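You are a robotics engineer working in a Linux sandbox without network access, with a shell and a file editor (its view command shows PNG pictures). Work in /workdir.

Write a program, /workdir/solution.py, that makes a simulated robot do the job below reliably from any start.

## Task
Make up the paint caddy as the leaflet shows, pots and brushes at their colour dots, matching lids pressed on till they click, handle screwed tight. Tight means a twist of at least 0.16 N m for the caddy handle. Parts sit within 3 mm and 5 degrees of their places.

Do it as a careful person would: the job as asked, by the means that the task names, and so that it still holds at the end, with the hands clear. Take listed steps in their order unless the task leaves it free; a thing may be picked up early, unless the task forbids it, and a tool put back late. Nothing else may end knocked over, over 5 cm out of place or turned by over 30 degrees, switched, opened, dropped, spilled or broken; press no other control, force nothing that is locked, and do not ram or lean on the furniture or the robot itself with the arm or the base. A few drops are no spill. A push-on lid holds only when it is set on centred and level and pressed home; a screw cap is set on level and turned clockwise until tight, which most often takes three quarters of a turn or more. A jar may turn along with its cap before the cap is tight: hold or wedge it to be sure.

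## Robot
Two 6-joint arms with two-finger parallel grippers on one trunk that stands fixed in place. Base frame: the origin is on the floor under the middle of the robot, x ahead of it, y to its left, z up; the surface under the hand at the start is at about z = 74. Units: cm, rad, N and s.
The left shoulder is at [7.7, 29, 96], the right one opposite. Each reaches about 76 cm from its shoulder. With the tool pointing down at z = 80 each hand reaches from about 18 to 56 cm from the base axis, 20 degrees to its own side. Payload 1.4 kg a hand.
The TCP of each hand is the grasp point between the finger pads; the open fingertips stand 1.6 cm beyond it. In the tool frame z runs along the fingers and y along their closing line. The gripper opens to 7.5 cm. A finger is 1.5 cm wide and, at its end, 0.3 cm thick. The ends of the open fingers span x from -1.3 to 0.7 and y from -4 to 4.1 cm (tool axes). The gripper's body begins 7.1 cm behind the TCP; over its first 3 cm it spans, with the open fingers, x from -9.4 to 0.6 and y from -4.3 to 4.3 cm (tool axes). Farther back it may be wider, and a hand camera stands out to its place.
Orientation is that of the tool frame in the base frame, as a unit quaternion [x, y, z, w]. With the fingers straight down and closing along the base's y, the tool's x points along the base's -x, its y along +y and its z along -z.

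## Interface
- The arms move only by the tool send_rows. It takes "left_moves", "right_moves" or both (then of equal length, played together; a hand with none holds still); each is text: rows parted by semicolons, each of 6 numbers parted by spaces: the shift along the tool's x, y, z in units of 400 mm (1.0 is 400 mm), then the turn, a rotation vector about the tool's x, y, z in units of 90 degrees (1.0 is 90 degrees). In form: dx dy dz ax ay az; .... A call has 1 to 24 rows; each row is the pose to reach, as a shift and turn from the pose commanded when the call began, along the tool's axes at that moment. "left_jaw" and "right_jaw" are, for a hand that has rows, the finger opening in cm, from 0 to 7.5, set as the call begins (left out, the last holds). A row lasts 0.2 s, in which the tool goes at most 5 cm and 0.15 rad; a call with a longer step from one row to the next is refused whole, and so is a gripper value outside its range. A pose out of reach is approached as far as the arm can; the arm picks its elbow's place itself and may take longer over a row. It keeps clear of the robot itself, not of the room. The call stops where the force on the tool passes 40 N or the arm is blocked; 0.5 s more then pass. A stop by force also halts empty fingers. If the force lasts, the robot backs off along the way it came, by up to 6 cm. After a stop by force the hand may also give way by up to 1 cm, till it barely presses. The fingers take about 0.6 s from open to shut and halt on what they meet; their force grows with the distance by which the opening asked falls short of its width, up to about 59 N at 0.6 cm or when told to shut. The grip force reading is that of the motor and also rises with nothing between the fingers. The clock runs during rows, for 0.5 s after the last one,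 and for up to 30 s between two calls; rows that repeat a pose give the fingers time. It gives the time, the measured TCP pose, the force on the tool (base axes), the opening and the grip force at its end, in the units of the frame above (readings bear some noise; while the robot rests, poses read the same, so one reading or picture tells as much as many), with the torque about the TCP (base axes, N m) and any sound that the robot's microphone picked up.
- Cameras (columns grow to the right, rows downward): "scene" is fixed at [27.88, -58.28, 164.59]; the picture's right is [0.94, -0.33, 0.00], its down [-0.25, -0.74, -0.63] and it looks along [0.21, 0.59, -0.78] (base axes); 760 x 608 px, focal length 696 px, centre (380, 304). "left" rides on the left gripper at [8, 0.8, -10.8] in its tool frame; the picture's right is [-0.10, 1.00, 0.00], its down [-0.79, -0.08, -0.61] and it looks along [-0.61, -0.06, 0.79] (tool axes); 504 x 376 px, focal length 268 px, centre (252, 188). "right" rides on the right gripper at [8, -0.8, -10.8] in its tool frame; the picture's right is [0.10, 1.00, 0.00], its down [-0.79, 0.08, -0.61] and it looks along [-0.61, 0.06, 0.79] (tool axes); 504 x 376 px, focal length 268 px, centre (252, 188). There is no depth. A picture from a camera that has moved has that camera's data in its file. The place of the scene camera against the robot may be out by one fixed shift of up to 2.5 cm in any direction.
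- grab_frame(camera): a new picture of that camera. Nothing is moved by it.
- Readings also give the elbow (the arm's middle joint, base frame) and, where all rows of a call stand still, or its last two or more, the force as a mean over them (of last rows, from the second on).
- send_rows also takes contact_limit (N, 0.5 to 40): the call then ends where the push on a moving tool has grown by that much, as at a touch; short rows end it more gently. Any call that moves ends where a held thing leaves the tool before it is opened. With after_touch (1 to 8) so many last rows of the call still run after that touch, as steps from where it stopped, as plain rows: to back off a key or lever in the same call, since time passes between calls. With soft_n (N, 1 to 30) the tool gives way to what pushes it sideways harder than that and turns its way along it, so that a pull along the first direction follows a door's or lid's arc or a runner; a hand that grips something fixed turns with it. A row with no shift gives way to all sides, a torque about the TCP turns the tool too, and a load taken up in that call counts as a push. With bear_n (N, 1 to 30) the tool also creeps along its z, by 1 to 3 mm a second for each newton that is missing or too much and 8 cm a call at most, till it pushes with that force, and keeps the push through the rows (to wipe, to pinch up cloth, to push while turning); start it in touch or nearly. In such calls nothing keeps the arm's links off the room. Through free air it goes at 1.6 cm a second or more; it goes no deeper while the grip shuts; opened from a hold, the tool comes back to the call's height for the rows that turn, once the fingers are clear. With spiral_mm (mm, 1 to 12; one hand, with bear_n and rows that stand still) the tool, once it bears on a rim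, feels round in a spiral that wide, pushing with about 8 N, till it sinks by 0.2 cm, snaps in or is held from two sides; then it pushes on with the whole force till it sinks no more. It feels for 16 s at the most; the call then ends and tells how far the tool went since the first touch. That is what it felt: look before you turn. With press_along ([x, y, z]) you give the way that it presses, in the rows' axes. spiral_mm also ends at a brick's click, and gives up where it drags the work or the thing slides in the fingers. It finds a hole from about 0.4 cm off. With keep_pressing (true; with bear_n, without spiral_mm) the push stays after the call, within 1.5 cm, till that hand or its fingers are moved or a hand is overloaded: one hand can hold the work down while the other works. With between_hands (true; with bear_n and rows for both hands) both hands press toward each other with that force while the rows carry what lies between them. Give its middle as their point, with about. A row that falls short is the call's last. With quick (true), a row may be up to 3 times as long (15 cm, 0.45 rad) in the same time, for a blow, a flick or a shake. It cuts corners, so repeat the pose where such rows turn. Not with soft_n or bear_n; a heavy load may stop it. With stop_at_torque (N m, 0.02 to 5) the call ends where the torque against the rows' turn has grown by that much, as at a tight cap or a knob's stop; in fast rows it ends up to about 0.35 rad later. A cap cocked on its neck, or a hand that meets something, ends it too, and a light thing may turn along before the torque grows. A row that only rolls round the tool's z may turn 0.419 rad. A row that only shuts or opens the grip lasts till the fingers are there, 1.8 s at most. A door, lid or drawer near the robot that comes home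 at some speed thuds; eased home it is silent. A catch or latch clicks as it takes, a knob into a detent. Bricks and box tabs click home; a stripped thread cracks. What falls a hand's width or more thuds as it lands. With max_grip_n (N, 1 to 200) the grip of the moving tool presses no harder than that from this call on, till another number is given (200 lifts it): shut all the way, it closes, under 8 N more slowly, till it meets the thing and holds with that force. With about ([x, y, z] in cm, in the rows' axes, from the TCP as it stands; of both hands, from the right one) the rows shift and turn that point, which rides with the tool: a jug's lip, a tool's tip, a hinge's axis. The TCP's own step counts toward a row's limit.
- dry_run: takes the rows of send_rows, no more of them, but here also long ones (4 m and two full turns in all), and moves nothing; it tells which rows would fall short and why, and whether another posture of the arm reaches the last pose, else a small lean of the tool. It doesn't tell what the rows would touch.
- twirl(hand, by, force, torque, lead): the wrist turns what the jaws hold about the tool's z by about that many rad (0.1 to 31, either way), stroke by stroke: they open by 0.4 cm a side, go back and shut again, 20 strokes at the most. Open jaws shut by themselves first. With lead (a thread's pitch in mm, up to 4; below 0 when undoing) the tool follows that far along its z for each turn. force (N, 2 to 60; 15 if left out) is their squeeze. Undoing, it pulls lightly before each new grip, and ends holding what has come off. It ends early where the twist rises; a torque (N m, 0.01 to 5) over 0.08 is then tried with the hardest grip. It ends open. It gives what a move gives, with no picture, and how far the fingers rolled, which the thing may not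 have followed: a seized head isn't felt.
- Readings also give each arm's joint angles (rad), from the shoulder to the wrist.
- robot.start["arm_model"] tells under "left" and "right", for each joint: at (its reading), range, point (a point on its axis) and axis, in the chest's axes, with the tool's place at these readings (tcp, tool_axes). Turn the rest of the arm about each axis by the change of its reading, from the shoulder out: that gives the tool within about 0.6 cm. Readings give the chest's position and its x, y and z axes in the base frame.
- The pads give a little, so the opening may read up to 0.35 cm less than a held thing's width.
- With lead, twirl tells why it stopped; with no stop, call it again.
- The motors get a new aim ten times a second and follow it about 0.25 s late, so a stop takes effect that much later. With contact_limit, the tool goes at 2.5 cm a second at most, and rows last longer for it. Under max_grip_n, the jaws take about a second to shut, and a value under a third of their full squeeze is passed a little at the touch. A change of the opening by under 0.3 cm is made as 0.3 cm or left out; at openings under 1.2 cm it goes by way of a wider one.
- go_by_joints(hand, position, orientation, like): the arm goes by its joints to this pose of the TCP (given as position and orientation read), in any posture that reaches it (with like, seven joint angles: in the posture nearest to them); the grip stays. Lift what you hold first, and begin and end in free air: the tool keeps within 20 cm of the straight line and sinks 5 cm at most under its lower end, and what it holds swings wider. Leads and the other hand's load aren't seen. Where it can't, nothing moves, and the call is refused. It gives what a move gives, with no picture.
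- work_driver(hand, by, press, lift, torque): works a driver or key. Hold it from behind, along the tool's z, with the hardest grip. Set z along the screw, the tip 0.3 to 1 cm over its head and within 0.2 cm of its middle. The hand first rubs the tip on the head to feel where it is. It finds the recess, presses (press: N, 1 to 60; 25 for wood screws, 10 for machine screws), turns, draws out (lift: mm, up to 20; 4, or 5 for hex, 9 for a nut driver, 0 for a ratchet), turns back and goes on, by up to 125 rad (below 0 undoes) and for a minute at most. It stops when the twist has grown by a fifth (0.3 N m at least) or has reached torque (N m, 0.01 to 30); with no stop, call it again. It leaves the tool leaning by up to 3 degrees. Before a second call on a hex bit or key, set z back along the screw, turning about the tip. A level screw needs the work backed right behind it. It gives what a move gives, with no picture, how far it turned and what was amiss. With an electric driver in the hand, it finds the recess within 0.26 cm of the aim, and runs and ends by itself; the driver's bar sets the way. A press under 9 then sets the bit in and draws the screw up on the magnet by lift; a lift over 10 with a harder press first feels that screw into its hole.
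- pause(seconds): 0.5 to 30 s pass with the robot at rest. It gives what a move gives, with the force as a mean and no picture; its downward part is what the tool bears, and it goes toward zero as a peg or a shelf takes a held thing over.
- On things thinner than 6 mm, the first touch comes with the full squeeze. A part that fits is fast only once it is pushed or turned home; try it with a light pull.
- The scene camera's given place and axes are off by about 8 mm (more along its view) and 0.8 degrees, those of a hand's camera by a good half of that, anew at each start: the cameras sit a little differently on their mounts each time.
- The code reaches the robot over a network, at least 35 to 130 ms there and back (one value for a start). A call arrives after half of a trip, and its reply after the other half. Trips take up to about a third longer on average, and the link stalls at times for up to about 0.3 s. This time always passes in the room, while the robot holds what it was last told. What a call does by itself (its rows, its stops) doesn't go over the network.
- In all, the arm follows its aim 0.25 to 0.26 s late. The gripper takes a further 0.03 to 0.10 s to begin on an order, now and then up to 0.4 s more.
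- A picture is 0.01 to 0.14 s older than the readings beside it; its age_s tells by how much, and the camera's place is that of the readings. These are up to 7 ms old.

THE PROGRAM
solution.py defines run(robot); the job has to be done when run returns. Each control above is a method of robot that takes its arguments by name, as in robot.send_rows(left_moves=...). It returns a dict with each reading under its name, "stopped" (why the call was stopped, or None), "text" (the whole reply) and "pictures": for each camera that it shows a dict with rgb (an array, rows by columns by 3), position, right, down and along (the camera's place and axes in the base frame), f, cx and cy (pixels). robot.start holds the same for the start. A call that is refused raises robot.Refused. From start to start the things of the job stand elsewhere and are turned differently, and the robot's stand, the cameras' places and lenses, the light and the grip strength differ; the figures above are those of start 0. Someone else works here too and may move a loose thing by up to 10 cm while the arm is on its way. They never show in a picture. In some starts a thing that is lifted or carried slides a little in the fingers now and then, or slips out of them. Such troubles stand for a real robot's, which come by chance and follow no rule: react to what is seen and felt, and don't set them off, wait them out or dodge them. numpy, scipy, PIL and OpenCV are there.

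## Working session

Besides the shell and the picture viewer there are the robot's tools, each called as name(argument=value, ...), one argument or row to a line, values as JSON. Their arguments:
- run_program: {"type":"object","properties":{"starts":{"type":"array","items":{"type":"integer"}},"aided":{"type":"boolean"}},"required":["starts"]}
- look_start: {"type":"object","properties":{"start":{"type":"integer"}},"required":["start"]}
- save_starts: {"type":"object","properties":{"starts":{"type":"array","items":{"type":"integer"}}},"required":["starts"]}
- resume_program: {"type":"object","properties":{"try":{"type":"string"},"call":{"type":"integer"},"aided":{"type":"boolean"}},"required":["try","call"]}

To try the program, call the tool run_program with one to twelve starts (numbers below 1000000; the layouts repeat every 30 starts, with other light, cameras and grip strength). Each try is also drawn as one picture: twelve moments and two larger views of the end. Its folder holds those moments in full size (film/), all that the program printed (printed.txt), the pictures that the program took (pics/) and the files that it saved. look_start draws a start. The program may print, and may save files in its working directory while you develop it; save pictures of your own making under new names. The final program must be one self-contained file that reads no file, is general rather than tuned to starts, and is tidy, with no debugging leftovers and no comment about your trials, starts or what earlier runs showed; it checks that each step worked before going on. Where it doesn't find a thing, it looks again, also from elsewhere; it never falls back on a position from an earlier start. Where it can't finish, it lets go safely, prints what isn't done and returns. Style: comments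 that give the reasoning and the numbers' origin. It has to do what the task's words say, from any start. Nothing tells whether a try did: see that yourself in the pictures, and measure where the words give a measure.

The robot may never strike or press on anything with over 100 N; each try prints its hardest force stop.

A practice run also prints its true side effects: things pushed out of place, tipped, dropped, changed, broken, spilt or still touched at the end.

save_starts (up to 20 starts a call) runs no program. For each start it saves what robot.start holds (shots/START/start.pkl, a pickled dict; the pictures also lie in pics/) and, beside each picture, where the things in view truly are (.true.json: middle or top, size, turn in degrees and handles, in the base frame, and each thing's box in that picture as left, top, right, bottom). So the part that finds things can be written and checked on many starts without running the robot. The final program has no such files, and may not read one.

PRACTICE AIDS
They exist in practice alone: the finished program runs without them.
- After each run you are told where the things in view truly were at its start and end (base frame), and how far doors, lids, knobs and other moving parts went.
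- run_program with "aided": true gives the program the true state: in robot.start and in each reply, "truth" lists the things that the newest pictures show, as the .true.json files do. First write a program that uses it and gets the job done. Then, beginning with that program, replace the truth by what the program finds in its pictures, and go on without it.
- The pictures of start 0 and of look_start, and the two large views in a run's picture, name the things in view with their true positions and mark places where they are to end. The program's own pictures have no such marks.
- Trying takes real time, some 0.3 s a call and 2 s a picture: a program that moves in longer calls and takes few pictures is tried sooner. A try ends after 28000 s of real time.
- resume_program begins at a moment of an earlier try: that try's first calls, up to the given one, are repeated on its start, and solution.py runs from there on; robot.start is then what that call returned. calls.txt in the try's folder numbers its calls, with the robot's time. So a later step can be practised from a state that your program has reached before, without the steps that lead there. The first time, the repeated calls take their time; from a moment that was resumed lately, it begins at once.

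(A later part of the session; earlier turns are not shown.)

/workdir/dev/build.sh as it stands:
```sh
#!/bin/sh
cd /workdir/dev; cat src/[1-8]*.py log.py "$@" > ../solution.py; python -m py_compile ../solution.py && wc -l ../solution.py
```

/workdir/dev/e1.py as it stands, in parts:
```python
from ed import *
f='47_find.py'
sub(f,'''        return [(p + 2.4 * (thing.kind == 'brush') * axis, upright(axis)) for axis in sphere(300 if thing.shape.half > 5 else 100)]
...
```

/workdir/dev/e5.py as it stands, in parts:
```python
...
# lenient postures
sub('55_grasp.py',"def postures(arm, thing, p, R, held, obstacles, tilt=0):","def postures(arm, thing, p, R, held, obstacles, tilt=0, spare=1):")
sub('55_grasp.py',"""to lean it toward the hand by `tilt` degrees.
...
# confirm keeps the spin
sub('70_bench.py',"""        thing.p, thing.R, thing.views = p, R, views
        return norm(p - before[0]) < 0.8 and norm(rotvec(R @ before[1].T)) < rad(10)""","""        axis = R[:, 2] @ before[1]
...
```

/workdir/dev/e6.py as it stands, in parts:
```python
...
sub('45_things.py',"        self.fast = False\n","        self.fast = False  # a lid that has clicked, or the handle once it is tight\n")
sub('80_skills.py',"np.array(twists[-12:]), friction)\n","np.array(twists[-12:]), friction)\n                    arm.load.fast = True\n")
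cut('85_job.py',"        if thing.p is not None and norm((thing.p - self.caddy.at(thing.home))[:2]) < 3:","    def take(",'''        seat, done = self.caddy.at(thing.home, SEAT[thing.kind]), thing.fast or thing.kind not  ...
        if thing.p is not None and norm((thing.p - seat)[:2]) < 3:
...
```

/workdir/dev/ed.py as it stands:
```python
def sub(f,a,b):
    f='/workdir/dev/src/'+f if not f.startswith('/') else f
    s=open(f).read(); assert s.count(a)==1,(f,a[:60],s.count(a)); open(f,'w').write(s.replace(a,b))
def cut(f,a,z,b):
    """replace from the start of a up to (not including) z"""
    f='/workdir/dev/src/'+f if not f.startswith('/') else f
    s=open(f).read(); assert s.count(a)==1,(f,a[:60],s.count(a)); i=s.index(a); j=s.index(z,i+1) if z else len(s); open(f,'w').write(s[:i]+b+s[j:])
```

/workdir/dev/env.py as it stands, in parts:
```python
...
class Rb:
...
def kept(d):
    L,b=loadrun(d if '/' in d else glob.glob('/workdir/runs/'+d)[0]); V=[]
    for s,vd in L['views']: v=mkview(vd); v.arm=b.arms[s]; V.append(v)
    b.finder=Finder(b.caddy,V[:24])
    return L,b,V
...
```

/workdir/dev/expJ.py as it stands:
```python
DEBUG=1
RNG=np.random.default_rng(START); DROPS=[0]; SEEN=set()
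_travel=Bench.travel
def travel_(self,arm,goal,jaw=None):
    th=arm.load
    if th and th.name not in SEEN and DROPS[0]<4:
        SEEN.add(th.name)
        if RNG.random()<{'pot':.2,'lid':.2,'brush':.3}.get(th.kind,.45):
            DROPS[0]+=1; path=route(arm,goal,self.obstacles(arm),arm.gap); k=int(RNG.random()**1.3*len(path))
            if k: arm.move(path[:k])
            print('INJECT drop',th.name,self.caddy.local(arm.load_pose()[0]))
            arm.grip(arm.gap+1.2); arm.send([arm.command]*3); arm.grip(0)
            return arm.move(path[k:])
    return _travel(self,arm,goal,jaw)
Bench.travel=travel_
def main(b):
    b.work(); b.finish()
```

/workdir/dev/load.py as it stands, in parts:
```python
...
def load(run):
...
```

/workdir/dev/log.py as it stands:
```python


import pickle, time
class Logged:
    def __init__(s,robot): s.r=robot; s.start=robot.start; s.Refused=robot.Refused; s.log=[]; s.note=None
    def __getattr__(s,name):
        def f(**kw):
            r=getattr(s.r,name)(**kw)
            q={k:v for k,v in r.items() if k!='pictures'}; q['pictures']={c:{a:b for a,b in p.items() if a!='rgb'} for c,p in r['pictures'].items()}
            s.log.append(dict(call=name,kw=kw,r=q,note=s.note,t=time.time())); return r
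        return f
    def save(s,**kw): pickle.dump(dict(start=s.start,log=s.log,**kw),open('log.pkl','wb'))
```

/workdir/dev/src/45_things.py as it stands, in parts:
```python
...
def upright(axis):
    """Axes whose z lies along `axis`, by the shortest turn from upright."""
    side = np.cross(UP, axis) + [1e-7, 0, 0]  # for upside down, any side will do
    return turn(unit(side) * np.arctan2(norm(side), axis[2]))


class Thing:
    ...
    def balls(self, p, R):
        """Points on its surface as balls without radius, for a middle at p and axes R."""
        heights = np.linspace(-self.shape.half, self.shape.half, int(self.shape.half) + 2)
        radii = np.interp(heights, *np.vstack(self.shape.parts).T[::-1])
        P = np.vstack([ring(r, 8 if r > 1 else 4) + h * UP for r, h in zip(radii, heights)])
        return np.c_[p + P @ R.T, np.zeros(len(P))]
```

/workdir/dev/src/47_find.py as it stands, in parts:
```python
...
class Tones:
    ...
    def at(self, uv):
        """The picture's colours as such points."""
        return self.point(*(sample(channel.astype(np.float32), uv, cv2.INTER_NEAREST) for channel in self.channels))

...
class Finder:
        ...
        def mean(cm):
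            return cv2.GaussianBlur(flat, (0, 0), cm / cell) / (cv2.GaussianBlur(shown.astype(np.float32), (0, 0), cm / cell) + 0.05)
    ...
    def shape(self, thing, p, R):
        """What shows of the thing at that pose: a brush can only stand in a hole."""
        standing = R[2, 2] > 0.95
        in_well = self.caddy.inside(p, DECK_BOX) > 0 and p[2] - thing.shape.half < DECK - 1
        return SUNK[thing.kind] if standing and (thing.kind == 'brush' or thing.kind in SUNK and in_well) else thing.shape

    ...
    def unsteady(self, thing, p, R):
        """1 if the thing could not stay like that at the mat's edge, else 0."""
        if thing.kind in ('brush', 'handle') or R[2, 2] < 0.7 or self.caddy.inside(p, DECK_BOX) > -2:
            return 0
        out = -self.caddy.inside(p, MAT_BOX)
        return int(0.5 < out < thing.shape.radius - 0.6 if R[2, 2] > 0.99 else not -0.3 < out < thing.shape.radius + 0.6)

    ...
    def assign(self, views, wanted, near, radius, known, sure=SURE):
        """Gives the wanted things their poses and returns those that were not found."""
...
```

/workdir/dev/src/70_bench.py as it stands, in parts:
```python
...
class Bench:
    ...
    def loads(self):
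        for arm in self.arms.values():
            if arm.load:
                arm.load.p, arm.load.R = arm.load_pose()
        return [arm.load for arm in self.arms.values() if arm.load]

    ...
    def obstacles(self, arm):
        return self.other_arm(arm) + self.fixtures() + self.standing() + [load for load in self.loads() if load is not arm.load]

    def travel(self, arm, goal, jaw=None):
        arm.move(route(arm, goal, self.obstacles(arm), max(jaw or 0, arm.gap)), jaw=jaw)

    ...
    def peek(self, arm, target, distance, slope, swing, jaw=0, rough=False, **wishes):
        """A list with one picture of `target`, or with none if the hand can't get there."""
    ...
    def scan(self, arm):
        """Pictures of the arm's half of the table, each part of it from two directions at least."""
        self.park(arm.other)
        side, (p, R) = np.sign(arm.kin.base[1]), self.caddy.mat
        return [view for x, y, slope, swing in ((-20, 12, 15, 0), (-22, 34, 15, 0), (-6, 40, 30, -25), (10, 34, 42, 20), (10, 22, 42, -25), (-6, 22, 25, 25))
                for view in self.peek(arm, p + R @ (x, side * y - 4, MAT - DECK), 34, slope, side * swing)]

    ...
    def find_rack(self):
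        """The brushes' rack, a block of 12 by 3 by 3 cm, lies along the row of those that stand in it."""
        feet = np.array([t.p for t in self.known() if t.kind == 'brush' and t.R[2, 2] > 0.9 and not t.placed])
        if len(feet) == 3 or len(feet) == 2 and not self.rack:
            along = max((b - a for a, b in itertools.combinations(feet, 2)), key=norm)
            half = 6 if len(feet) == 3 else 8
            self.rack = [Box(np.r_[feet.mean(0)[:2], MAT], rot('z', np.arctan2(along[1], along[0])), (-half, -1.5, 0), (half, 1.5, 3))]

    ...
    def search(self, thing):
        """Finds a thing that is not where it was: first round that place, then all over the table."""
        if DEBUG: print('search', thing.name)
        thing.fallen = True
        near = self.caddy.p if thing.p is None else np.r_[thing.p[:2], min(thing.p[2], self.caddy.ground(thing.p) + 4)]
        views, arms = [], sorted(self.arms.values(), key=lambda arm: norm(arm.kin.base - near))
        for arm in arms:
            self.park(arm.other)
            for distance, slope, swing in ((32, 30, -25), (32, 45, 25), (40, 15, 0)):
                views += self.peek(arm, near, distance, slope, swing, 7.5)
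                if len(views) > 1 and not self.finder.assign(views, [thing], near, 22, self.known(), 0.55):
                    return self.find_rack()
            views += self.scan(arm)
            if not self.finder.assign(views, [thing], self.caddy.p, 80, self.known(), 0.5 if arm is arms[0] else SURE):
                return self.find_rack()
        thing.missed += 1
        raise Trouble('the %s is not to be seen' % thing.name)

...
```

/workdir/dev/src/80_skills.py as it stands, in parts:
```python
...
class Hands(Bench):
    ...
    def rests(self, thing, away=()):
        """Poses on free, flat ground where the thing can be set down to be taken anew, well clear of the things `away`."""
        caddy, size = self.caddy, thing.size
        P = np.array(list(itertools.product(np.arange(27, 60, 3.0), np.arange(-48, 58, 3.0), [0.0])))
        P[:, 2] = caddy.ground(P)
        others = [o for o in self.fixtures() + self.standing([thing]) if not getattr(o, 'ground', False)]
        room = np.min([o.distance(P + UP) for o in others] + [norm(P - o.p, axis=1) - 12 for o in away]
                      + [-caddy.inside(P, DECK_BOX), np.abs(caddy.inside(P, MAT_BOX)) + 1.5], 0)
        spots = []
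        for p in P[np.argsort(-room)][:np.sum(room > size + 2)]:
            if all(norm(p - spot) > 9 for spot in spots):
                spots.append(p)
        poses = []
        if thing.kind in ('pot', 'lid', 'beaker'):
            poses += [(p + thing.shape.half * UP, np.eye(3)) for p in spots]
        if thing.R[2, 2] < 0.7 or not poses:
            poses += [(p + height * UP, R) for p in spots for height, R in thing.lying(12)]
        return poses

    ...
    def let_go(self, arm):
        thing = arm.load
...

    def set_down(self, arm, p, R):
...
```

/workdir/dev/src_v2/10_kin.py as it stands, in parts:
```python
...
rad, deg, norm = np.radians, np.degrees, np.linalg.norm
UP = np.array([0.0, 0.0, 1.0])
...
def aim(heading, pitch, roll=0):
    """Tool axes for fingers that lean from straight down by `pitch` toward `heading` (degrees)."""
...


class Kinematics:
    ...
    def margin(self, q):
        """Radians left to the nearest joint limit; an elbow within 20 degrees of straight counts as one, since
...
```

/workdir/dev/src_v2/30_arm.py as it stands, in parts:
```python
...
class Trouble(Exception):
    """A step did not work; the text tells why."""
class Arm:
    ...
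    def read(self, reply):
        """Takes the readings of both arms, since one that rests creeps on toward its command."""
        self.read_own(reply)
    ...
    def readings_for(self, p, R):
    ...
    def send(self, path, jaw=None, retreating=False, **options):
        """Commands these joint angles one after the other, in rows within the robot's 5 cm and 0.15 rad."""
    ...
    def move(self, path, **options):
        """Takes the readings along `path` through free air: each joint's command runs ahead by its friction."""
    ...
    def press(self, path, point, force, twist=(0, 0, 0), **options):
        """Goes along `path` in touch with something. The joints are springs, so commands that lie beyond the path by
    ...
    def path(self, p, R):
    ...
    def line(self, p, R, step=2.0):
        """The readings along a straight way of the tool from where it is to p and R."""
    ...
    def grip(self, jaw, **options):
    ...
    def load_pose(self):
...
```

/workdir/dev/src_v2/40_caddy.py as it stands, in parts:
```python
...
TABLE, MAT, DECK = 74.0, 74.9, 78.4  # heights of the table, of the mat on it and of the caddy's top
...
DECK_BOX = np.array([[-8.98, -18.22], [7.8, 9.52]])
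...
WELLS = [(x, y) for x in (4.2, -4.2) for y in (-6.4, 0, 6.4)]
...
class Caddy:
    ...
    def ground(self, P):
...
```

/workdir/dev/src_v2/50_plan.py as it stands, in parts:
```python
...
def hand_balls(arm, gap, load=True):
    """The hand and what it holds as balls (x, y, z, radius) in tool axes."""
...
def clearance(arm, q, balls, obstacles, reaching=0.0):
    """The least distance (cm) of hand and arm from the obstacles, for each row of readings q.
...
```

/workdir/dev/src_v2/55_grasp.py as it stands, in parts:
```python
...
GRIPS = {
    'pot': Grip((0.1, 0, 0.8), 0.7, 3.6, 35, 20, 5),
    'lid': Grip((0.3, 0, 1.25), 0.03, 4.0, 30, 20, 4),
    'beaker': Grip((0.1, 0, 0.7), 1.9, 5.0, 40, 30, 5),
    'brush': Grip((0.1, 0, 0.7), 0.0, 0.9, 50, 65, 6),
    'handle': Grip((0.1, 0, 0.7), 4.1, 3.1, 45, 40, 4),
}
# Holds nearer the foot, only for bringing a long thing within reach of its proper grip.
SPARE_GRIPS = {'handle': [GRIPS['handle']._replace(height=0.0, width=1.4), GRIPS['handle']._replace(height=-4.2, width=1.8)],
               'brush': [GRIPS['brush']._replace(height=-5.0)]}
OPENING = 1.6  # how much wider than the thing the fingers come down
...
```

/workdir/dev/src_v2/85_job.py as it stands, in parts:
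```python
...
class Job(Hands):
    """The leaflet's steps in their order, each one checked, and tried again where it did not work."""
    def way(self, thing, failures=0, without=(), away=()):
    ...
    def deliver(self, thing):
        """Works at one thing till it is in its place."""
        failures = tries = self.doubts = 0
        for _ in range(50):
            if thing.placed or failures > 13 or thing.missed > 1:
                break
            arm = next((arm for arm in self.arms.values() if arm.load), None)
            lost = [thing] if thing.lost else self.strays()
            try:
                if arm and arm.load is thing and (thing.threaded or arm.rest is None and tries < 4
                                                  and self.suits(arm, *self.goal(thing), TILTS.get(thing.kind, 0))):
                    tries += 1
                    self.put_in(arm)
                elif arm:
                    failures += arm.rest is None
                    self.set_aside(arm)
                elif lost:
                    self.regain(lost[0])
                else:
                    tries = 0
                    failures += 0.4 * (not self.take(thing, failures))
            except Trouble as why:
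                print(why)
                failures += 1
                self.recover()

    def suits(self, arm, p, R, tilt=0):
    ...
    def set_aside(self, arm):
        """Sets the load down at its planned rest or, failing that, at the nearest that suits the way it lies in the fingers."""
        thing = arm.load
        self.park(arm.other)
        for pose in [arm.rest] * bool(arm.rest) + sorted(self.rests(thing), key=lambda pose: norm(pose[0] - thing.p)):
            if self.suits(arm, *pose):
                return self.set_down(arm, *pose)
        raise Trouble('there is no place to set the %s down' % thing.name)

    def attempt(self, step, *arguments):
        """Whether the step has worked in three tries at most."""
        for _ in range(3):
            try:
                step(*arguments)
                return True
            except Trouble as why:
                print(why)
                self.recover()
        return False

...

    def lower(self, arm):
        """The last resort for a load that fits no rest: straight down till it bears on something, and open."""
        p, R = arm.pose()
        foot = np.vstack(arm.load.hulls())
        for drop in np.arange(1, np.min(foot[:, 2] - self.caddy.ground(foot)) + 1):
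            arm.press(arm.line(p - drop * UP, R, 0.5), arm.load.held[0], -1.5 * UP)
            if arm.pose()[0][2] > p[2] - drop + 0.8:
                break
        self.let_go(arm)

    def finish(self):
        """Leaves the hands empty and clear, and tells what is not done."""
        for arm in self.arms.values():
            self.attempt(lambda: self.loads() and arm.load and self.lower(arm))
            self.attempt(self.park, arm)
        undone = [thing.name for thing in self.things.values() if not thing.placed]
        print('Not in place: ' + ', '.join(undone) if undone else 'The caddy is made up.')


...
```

View /workdir/v/a.png

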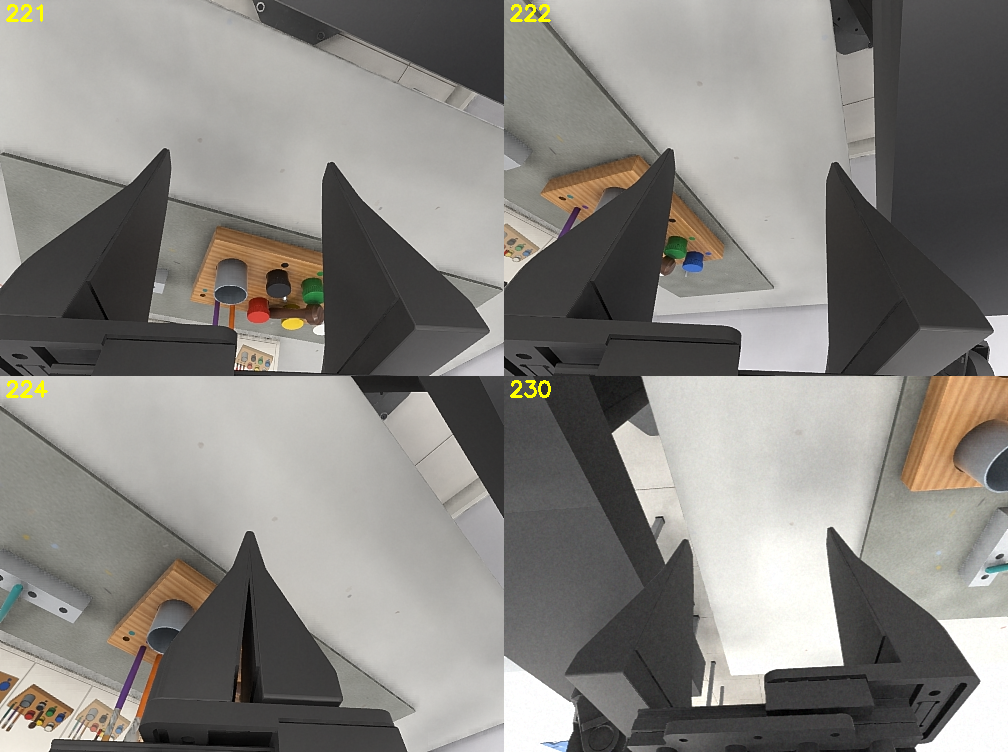

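View /workdir/v/m.png

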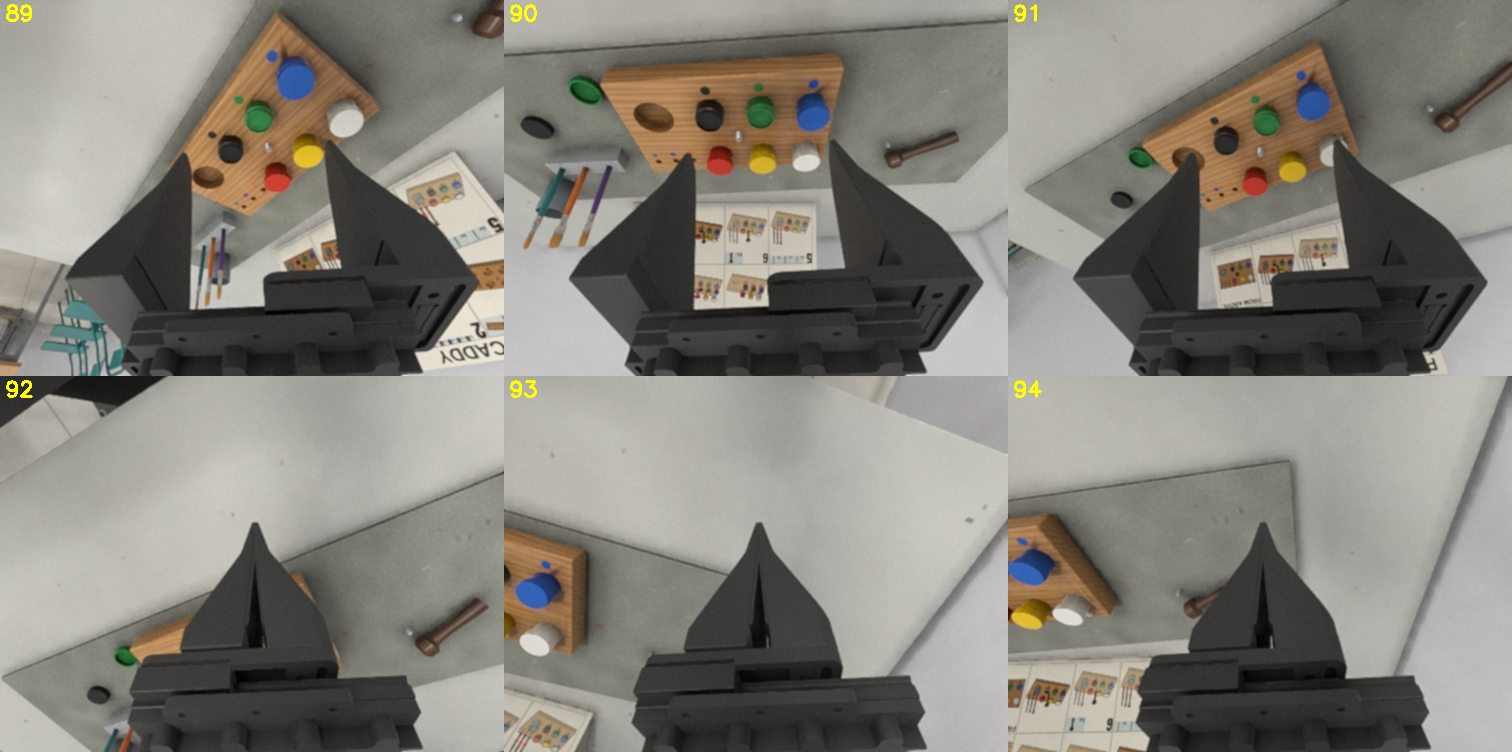

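```bash
cd /workdir/dev; cat src/40_caddy.py | head -75
```

```text
# ---------------------------------------------------------------- the caddy

TABLE, MAT, DECK = 74.0, 74.9, 78.4  # heights of the table, of the mat on it and of the caddy's top
# The caddy's top as measured in pictures (cm), from the middle of the six pot wells; the long side runs along y.
DECK_BOX = np.array([[-8.98, -18.22], [7.8, 9.52]])
MAT_BOX = np.array([[-11.5, -47.9], [21.1, 41.1]])  # the mat on which it stands
PEG = (7.05, 20.4)  # a pin of 1.4 cm on the mat
WELLS = [(x, y) for x in (4.2, -4.2) for y in (-6.4, 0, 6.4)]
WELL_DOTS = [(x, y) for x in (7.03, -7.24) for y in (-6.4, 0, 6.4)]
HOLES = [(5.3, y) for y in (-11.0, -13.8, -16.6)]
HOLE_DOTS = [(3.72, y) for _, y in HOLES]
BEAKER_WELL, STUD = (-3.5, -14.0), (0.0, -3.2)
CIRCLES = ([(c, 1.86, 28, True) for c in WELLS] + [(BEAKER_WELL, 2.55, 36, True)] + [(c, 0.48, 10, True) for c in HOLES]
           + [(c, 0.61, 14, False) for c in WELL_DOTS] + [(c, 0.42, 10, False) for c in HOLE_DOTS])
WOOD = np.array([200.0, 150, 100])


def woodiness(view):
    """0 to 1 for each pixel: how much it has the orange-brown of the caddy."""
    r, g, b = np.moveaxis(cv2.GaussianBlur(view.rgb, (0, 0), 1), 2, 0)
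    warm = (r - b) / (r + 20)
    hue = (g - b) / np.maximum(r - b, 1)
    return np.clip((warm - 0.12) / 0.15, 0, 1) * np.clip(1.6 - np.abs(hue - 0.48) / 0.22, 0, 1)


def heading_of(R):
    return np.arctan2(R[1, 0], R[0, 0])


class Caddy:
    """The caddy's place. Everything else is measured against it, so an error in it shifts the whole scene alike."""

    def __init__(self, p, heading):
        self.p, self.R = np.r_[p, DECK], rot('z', heading)
        self.mat = self.p, self.R  # the mat stays where it is when the caddy is shifted
        points, outward, self.owner = [], [], []
        for i, (centre, radius, count, _) in enumerate(CIRCLES):
            points.append(np.r_[centre, 0] + ring(radius, count))
            outward.append(ring(1, count))
            self.owner += [i] * count
        corners = self.corners()
        for a, b in zip(corners, np.roll(corners, -1, 0)):
            points.append(a + (b - a) * np.linspace(0.03, 0.97, 26)[:, None])
            outward.append(np.tile(unit(np.cross(b - a, UP)), (26, 1)))
            self.owner += [-1] * 26
        self.points, self.outward, self.owner = np.vstack(points), np.vstack(outward), np.array(self.owner)

    @staticmethod
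    def corners():
        (x0, y0), (x1, y1) = DECK_BOX
        return np.array([[x0, y0, 0], [x1, y0, 0], [x1, y1, 0], [x0, y1, 0]])

    def at(self, xy, z=DECK):
        return self.p + self.R @ np.r_[xy, z - DECK]

    def local(self, P):
        return (P - self.p) @ self.R

    def inside(self, P, box):
        """How far inside a box (in the axes of the caddy's top, or else of the mat) the points lie; below 0 outside."""
        p, R = (self.p, self.R) if box is DECK_BOX else self.mat
        xy = ((P - p) @ R)[..., :2]
        return np.minimum(xy - box[0], box[1] - xy).min(-1)

    def ground(self, P):
        return np.where(self.inside(P, DECK_BOX) > 0, DECK, np.where(self.inside(P, MAT_BOX) > 0, MAT, TABLE))

    def outline(self, view, p, R):
        P, outward = p + self.points @ R.T, self.outward @ R.T
        # The colour steps outward: from a dark well or a dot of whatever colour to wood, and from wood to grey.
        centres = p + np.array([np.r_[c[0], 0] for c in CIRCLES]) @ R.T
        dots = WOOD - sample(view.rgb, view.project(centres))
        steps = np.where(np.array([c[3] for c in CIRCLES])[:, None], [110, 90, 70], dots)
```

```bash
cd /workdir/dev; cat src/10_kin.py | head -60
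```

```text
import collections
import copy
import itertools

import cv2
import numpy as np
from scipy import ndimage
from scipy.optimize import least_squares, linear_sum_assignment
from scipy.spatial.transform import Rotation

rad, deg, norm = np.radians, np.degrees, np.linalg.norm
UP = np.array([0.0, 0.0, 1.0])


# ---------------------------------------------------------------- geometry

def rot(axis, angle):
    """Rotation matrices about 'x', 'y' or 'z', for any array of angles."""
    angle = np.asarray(angle, float)
    i = 'xyz'.index(axis)
    j, k = (i + 1) % 3, (i + 2) % 3
    R = np.zeros(angle.shape + (3, 3))
    R[..., i, i] = 1
    R[..., j, j] = R[..., k, k] = np.cos(angle)
    R[..., k, j] = np.sin(angle)
    R[..., j, k] = -np.sin(angle)
    return R


def turn(vector):
    return Rotation.from_rotvec(vector).as_matrix()


def rotvec(R):
    return Rotation.from_matrix(R).as_rotvec()


def length(v):
    return np.sqrt(np.einsum('...i,...i', v, v))


def unit(v):
    return v / (length(v)[..., None] + 1e-12)


def apply(R, v):
    return np.einsum('...ij,...j->...i', R, v)


def aim(heading, pitch, roll=0):
    """Tool axes for fingers that lean from straight down by `pitch` toward `heading` (degrees)."""
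    return rot('z', rad(heading)) @ rot('y', -rad(pitch)) @ rot('x', rad(roll)) @ np.diag([-1.0, 1.0, -1.0])


class Kinematics:
    """The arm as a turntable, three parallel hinges and a two-axis wrist, sized from the robot's own arm model."""

    JOINTS = [0, 1, 3, 4, 5, 6]  # the third of the seven readings is a dummy

    def __init__(self, model, chest):
```

```bash
cd /workdir/dev; cat > e2.py <<'E'
from ed import *
f='47_find.py'
sub(f,'''        """1 if the thing could not stay like that at the mat's edge, else 0."""
''','''        """1 if the thing could not stay like that, sunk into the ground or at the mat's edge; else 0."""
        P = thing.balls(p, R)[:, :3]
        if np.min(P[:, 2] - np.minimum(self.caddy.ground(P), MAT)) < -1.1:
            return 1
''')
f='70_bench.py'
sub(f,'''            views += self.scan(arm)
            if not self.finder.assign(views, [thing], self.caddy.p, 80''','''            views += self.scan(arm)
            for slope, swing in ((20, -20), (40, 20)):
                views += self.peek(arm, self.caddy.at(DECK_BOX.mean(0)), 32, slope, swing, 7.5)
            if not self.finder.assign(views, [thing], self.caddy.p, 80''')
f='55_grasp.py'
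sub(f,"""'brush': [GRIPS['brush']._replace(height=-5.0)]}""","""'brush': [GRIPS['brush']._replace(height=height) for height in (-5.5, -2.7, 2.5)]}""")
sub(f,"# Holds nearer the foot, only for","# Holds elsewhere along it, only for")
f='85_job.py'
cut(f,'''        for pose in [arm.rest] * bool(arm.rest)''','''    def attempt(self''','''        rests = sorted(self.rests(thing), key=lambda pose: norm(pose[0] - thing.p))
        for pose in [arm.rest] * bool(arm.rest) + rests:
            if self.suits(arm, *pose):
                return self.set_down(arm, *pose)
        # It lies too askew for any of them, so it is lowered on free ground as it is, to settle and be found anew.
        for (p, _), lean in itertools.product(rests, (20, 45)):
            R = aim(deg(np.arctan2(*(p - arm.kin.base)[1::-1])), lean)
            q = arm.readings_for(p + (thing.size + 2) * UP - R @ thing.held[0], R)
            if arm.kin.margin(q) > 0.15 and clearance(arm, q, hand_balls(arm, arm.gap), self.obstacles(arm)) > 1:
                self.travel(arm, q)
                return self.lower(arm)
        raise Trouble('there is no place to set the %s down' % thing.name)

    def lower(self, arm):
        """Takes the load straight down till it bears on something, and lets go."""
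        (p, R), thing = arm.pose(), arm.load
        foot = thing.balls(*arm.load_pose())[:, :3]
        for drop in np.arange(1, np.min(foot[:, 2] - self.caddy.ground(foot)) + 1):
            arm.press(arm.line(p - drop * UP, R, 0.5), thing.held[0], -1.5 * UP)
            if arm.pose()[0][2] > p[2] - drop + 0.8:
                break
        thing.lost = True
        self.let_go(arm)

''')
s=open('src/85_job.py').read()
i=s.index('''    def lower(self, arm):
        """The last resort'''); j=s.index('    def finish(self)')
open('src/85_job.py','w').write(s[:i]+s[j:])
sub(f,"self.attempt(lambda: self.loads() and arm.load and self.lower(arm))","self.attempt(lambda: arm.load and self.lower(arm))")
sub(f,'''                    failures += arm.rest is None
''','''                    failures += arm.rest is None
                    arm.load.fallen = arm.rest is None  # if it would not go in, it may be the other way up than it seemed
''')
E
python e2.py; python t77.py '028_start158' lid
cat > t79.py <<'E'
from env import *
DEBUG=1
L,b0,V=kept('028_start158'); b=Job(Rb(L['start'])); b.caddy=b0.caddy; b.finder=b0.finder; b.surveyed=True
for s,a in b.arms.items(): a.errors=b0.arms[s].errors
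v=V[95]
for k,(p,R,lost,pl) in v.things.items():
    th=b.things[k]; th.p,th.R,th.lost,th.placed=p,R,lost,pl
b.find_rack()
th=b.things['lid','green']; th.home=WELLS[4]; th.lost=False
F=np.diag([1.,-1,-1])
for xy,z in (((-6.2,-22.5),MAT),((-18,0),TABLE),((-18,20),TABLE),((0,20),MAT),((12,25),MAT),((15,-10),MAT),((0,-12),DECK),((-.2,-.6),DECK),((0,3.2),DECK),((-15,-35),TABLE)):
    th.p,th.R=b.caddy.at(xy,z+.55),F; t0=time.time(); h=b.way(th); print(xy,'ok' if h else 'NONE','%.1fs'%(time.time()-t0))
    if h and h.rest:
        th.p,th.R=h.rest; h=b.way(th)
E
python t79.py
```

```text
158 ('lid', 'red') 74 2 ('0.92', array([  1.28, -14.08,   0.41]), 'tilt 0') | true (array([  1.2, -14.1,   0.4]), 0) 0s
158 ('lid', 'green') 89 9 ('0.69', array([ -6.19, -22.41,  -3.07]), 'tilt 180') | true (array([ -6.2, -22.5,  -3. ]), 180) 1s
158 ('lid', 'black') 99 2 ('0.91', array([ -8.33, -38.08,  -2.89]), 'tilt 0') | true (array([ -8.3, -38. ,  -3. ]), 0) 1s
(-6.2, -22.5) ok 24.8s
(-18, 0) ok 31.1s
(-18, 20) ok 26.6s
(0, 20) ok 19.3s
(12, 25) NONE 0.4s
(15, -10) NONE 0.4s
(0, -12) ok 17.2s
(-0.2, -0.6) NONE 18.9s
(0, 3.2) NONE 17.4s
(-15, -35) ok 25.9s
```

```bash
cd /workdir/dev; cat > e3.py <<'E'
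from ed import *
f='80_skills.py'
sub(f,'''            poses += [(p + thing.shape.half * UP, np.eye(3)) for p in spots]
''','''            poses += [(p + thing.shape.half * UP, upright(axis)) for p in spots for axis in [UP] + [-UP] * bool(thing.R[2, 2] < -0.3)]
''')
E
python e3.py; sed -i 's/^DEBUG=1/import env; env.DEBUG=1/; s/^for xy,z in .*/for xy,z in (((-6.2,-22.5),MAT),((-.2,-.6),DECK),((0,3.2),DECK),((12,25),MAT)):/' t79.py; python t79.py; python - <<'E'
import sys; sys.path.insert(0,'/workdir/dev')
from env import *
print(upright(UP), upright(-UP))
E
```

```text
green lid plan 11.3 right 0.03 230 150 2 (array([ 51., -30.,  77.]), array([0., 1., 0.]))
(-6.2, -22.5) ok 21.7s
green lid plan 6.8 right 0.03 60 80 1 None
green lid plan 16.5 left 0.03 215 210 3 (array([ 48., -15.,  75.]), array([ 0., -0., -1.]))
(-0.2, -0.6) ok 41.4s
green lid plan 11.3 right 0.03 230 160 2 (array([ 51., -30.,  77.]), array([0., 1., 0.]))
green lid plan 16.0 left 0.03 205 180 3 (array([51., 33., 75.]), array([ 0., -0., -1.]))
(0, 3.2) ok 35.1s
green lid plan 11.6 left 0.03 230 170 2 (array([36., 30., 76.]), array([-0., -1.,  0.]))
(12, 25) NONE 0.4s
[[ 1.  0.  0.]
 [ 0.  1. -0.]
 [ 0.  0.  1.]] [[ 1.  0.  0.]
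 [ 0. -1. -0.]
 [ 0.  0. -1.]]
```

```bash
cd /workdir/dev; python - <<'E'
s=open('expJ.py').read()
s=s.replace("""            arm.grip(arm.gap+1.2); arm.send([arm.command]*3); arm.grip(0)
            return arm.move(path[k:])
""","""            arm.grip(arm.gap+1.2); arm.send([arm.command]*3); arm.grip(0)
            raise Trouble('held thing left the tool (injected)')
""").replace("DROPS[0]<4","DROPS[0]<3").replace("{'pot':.2,'lid':.2,'brush':.3}.get(th.kind,.45)","{'pot':.1,'lid':.15,'brush':.3}.get(th.kind,.5)")
open('expJ.py','w').write(s)
E
./build.sh aid.py expJ.py; rm -rf ../runs/023* ../runs/024* ../runs/026* ../runs/027*; df -h /workdir | tail -1
```

```text
2298 ../solution.py
/dev/vda        252G  4.1G   78G   5% /
```

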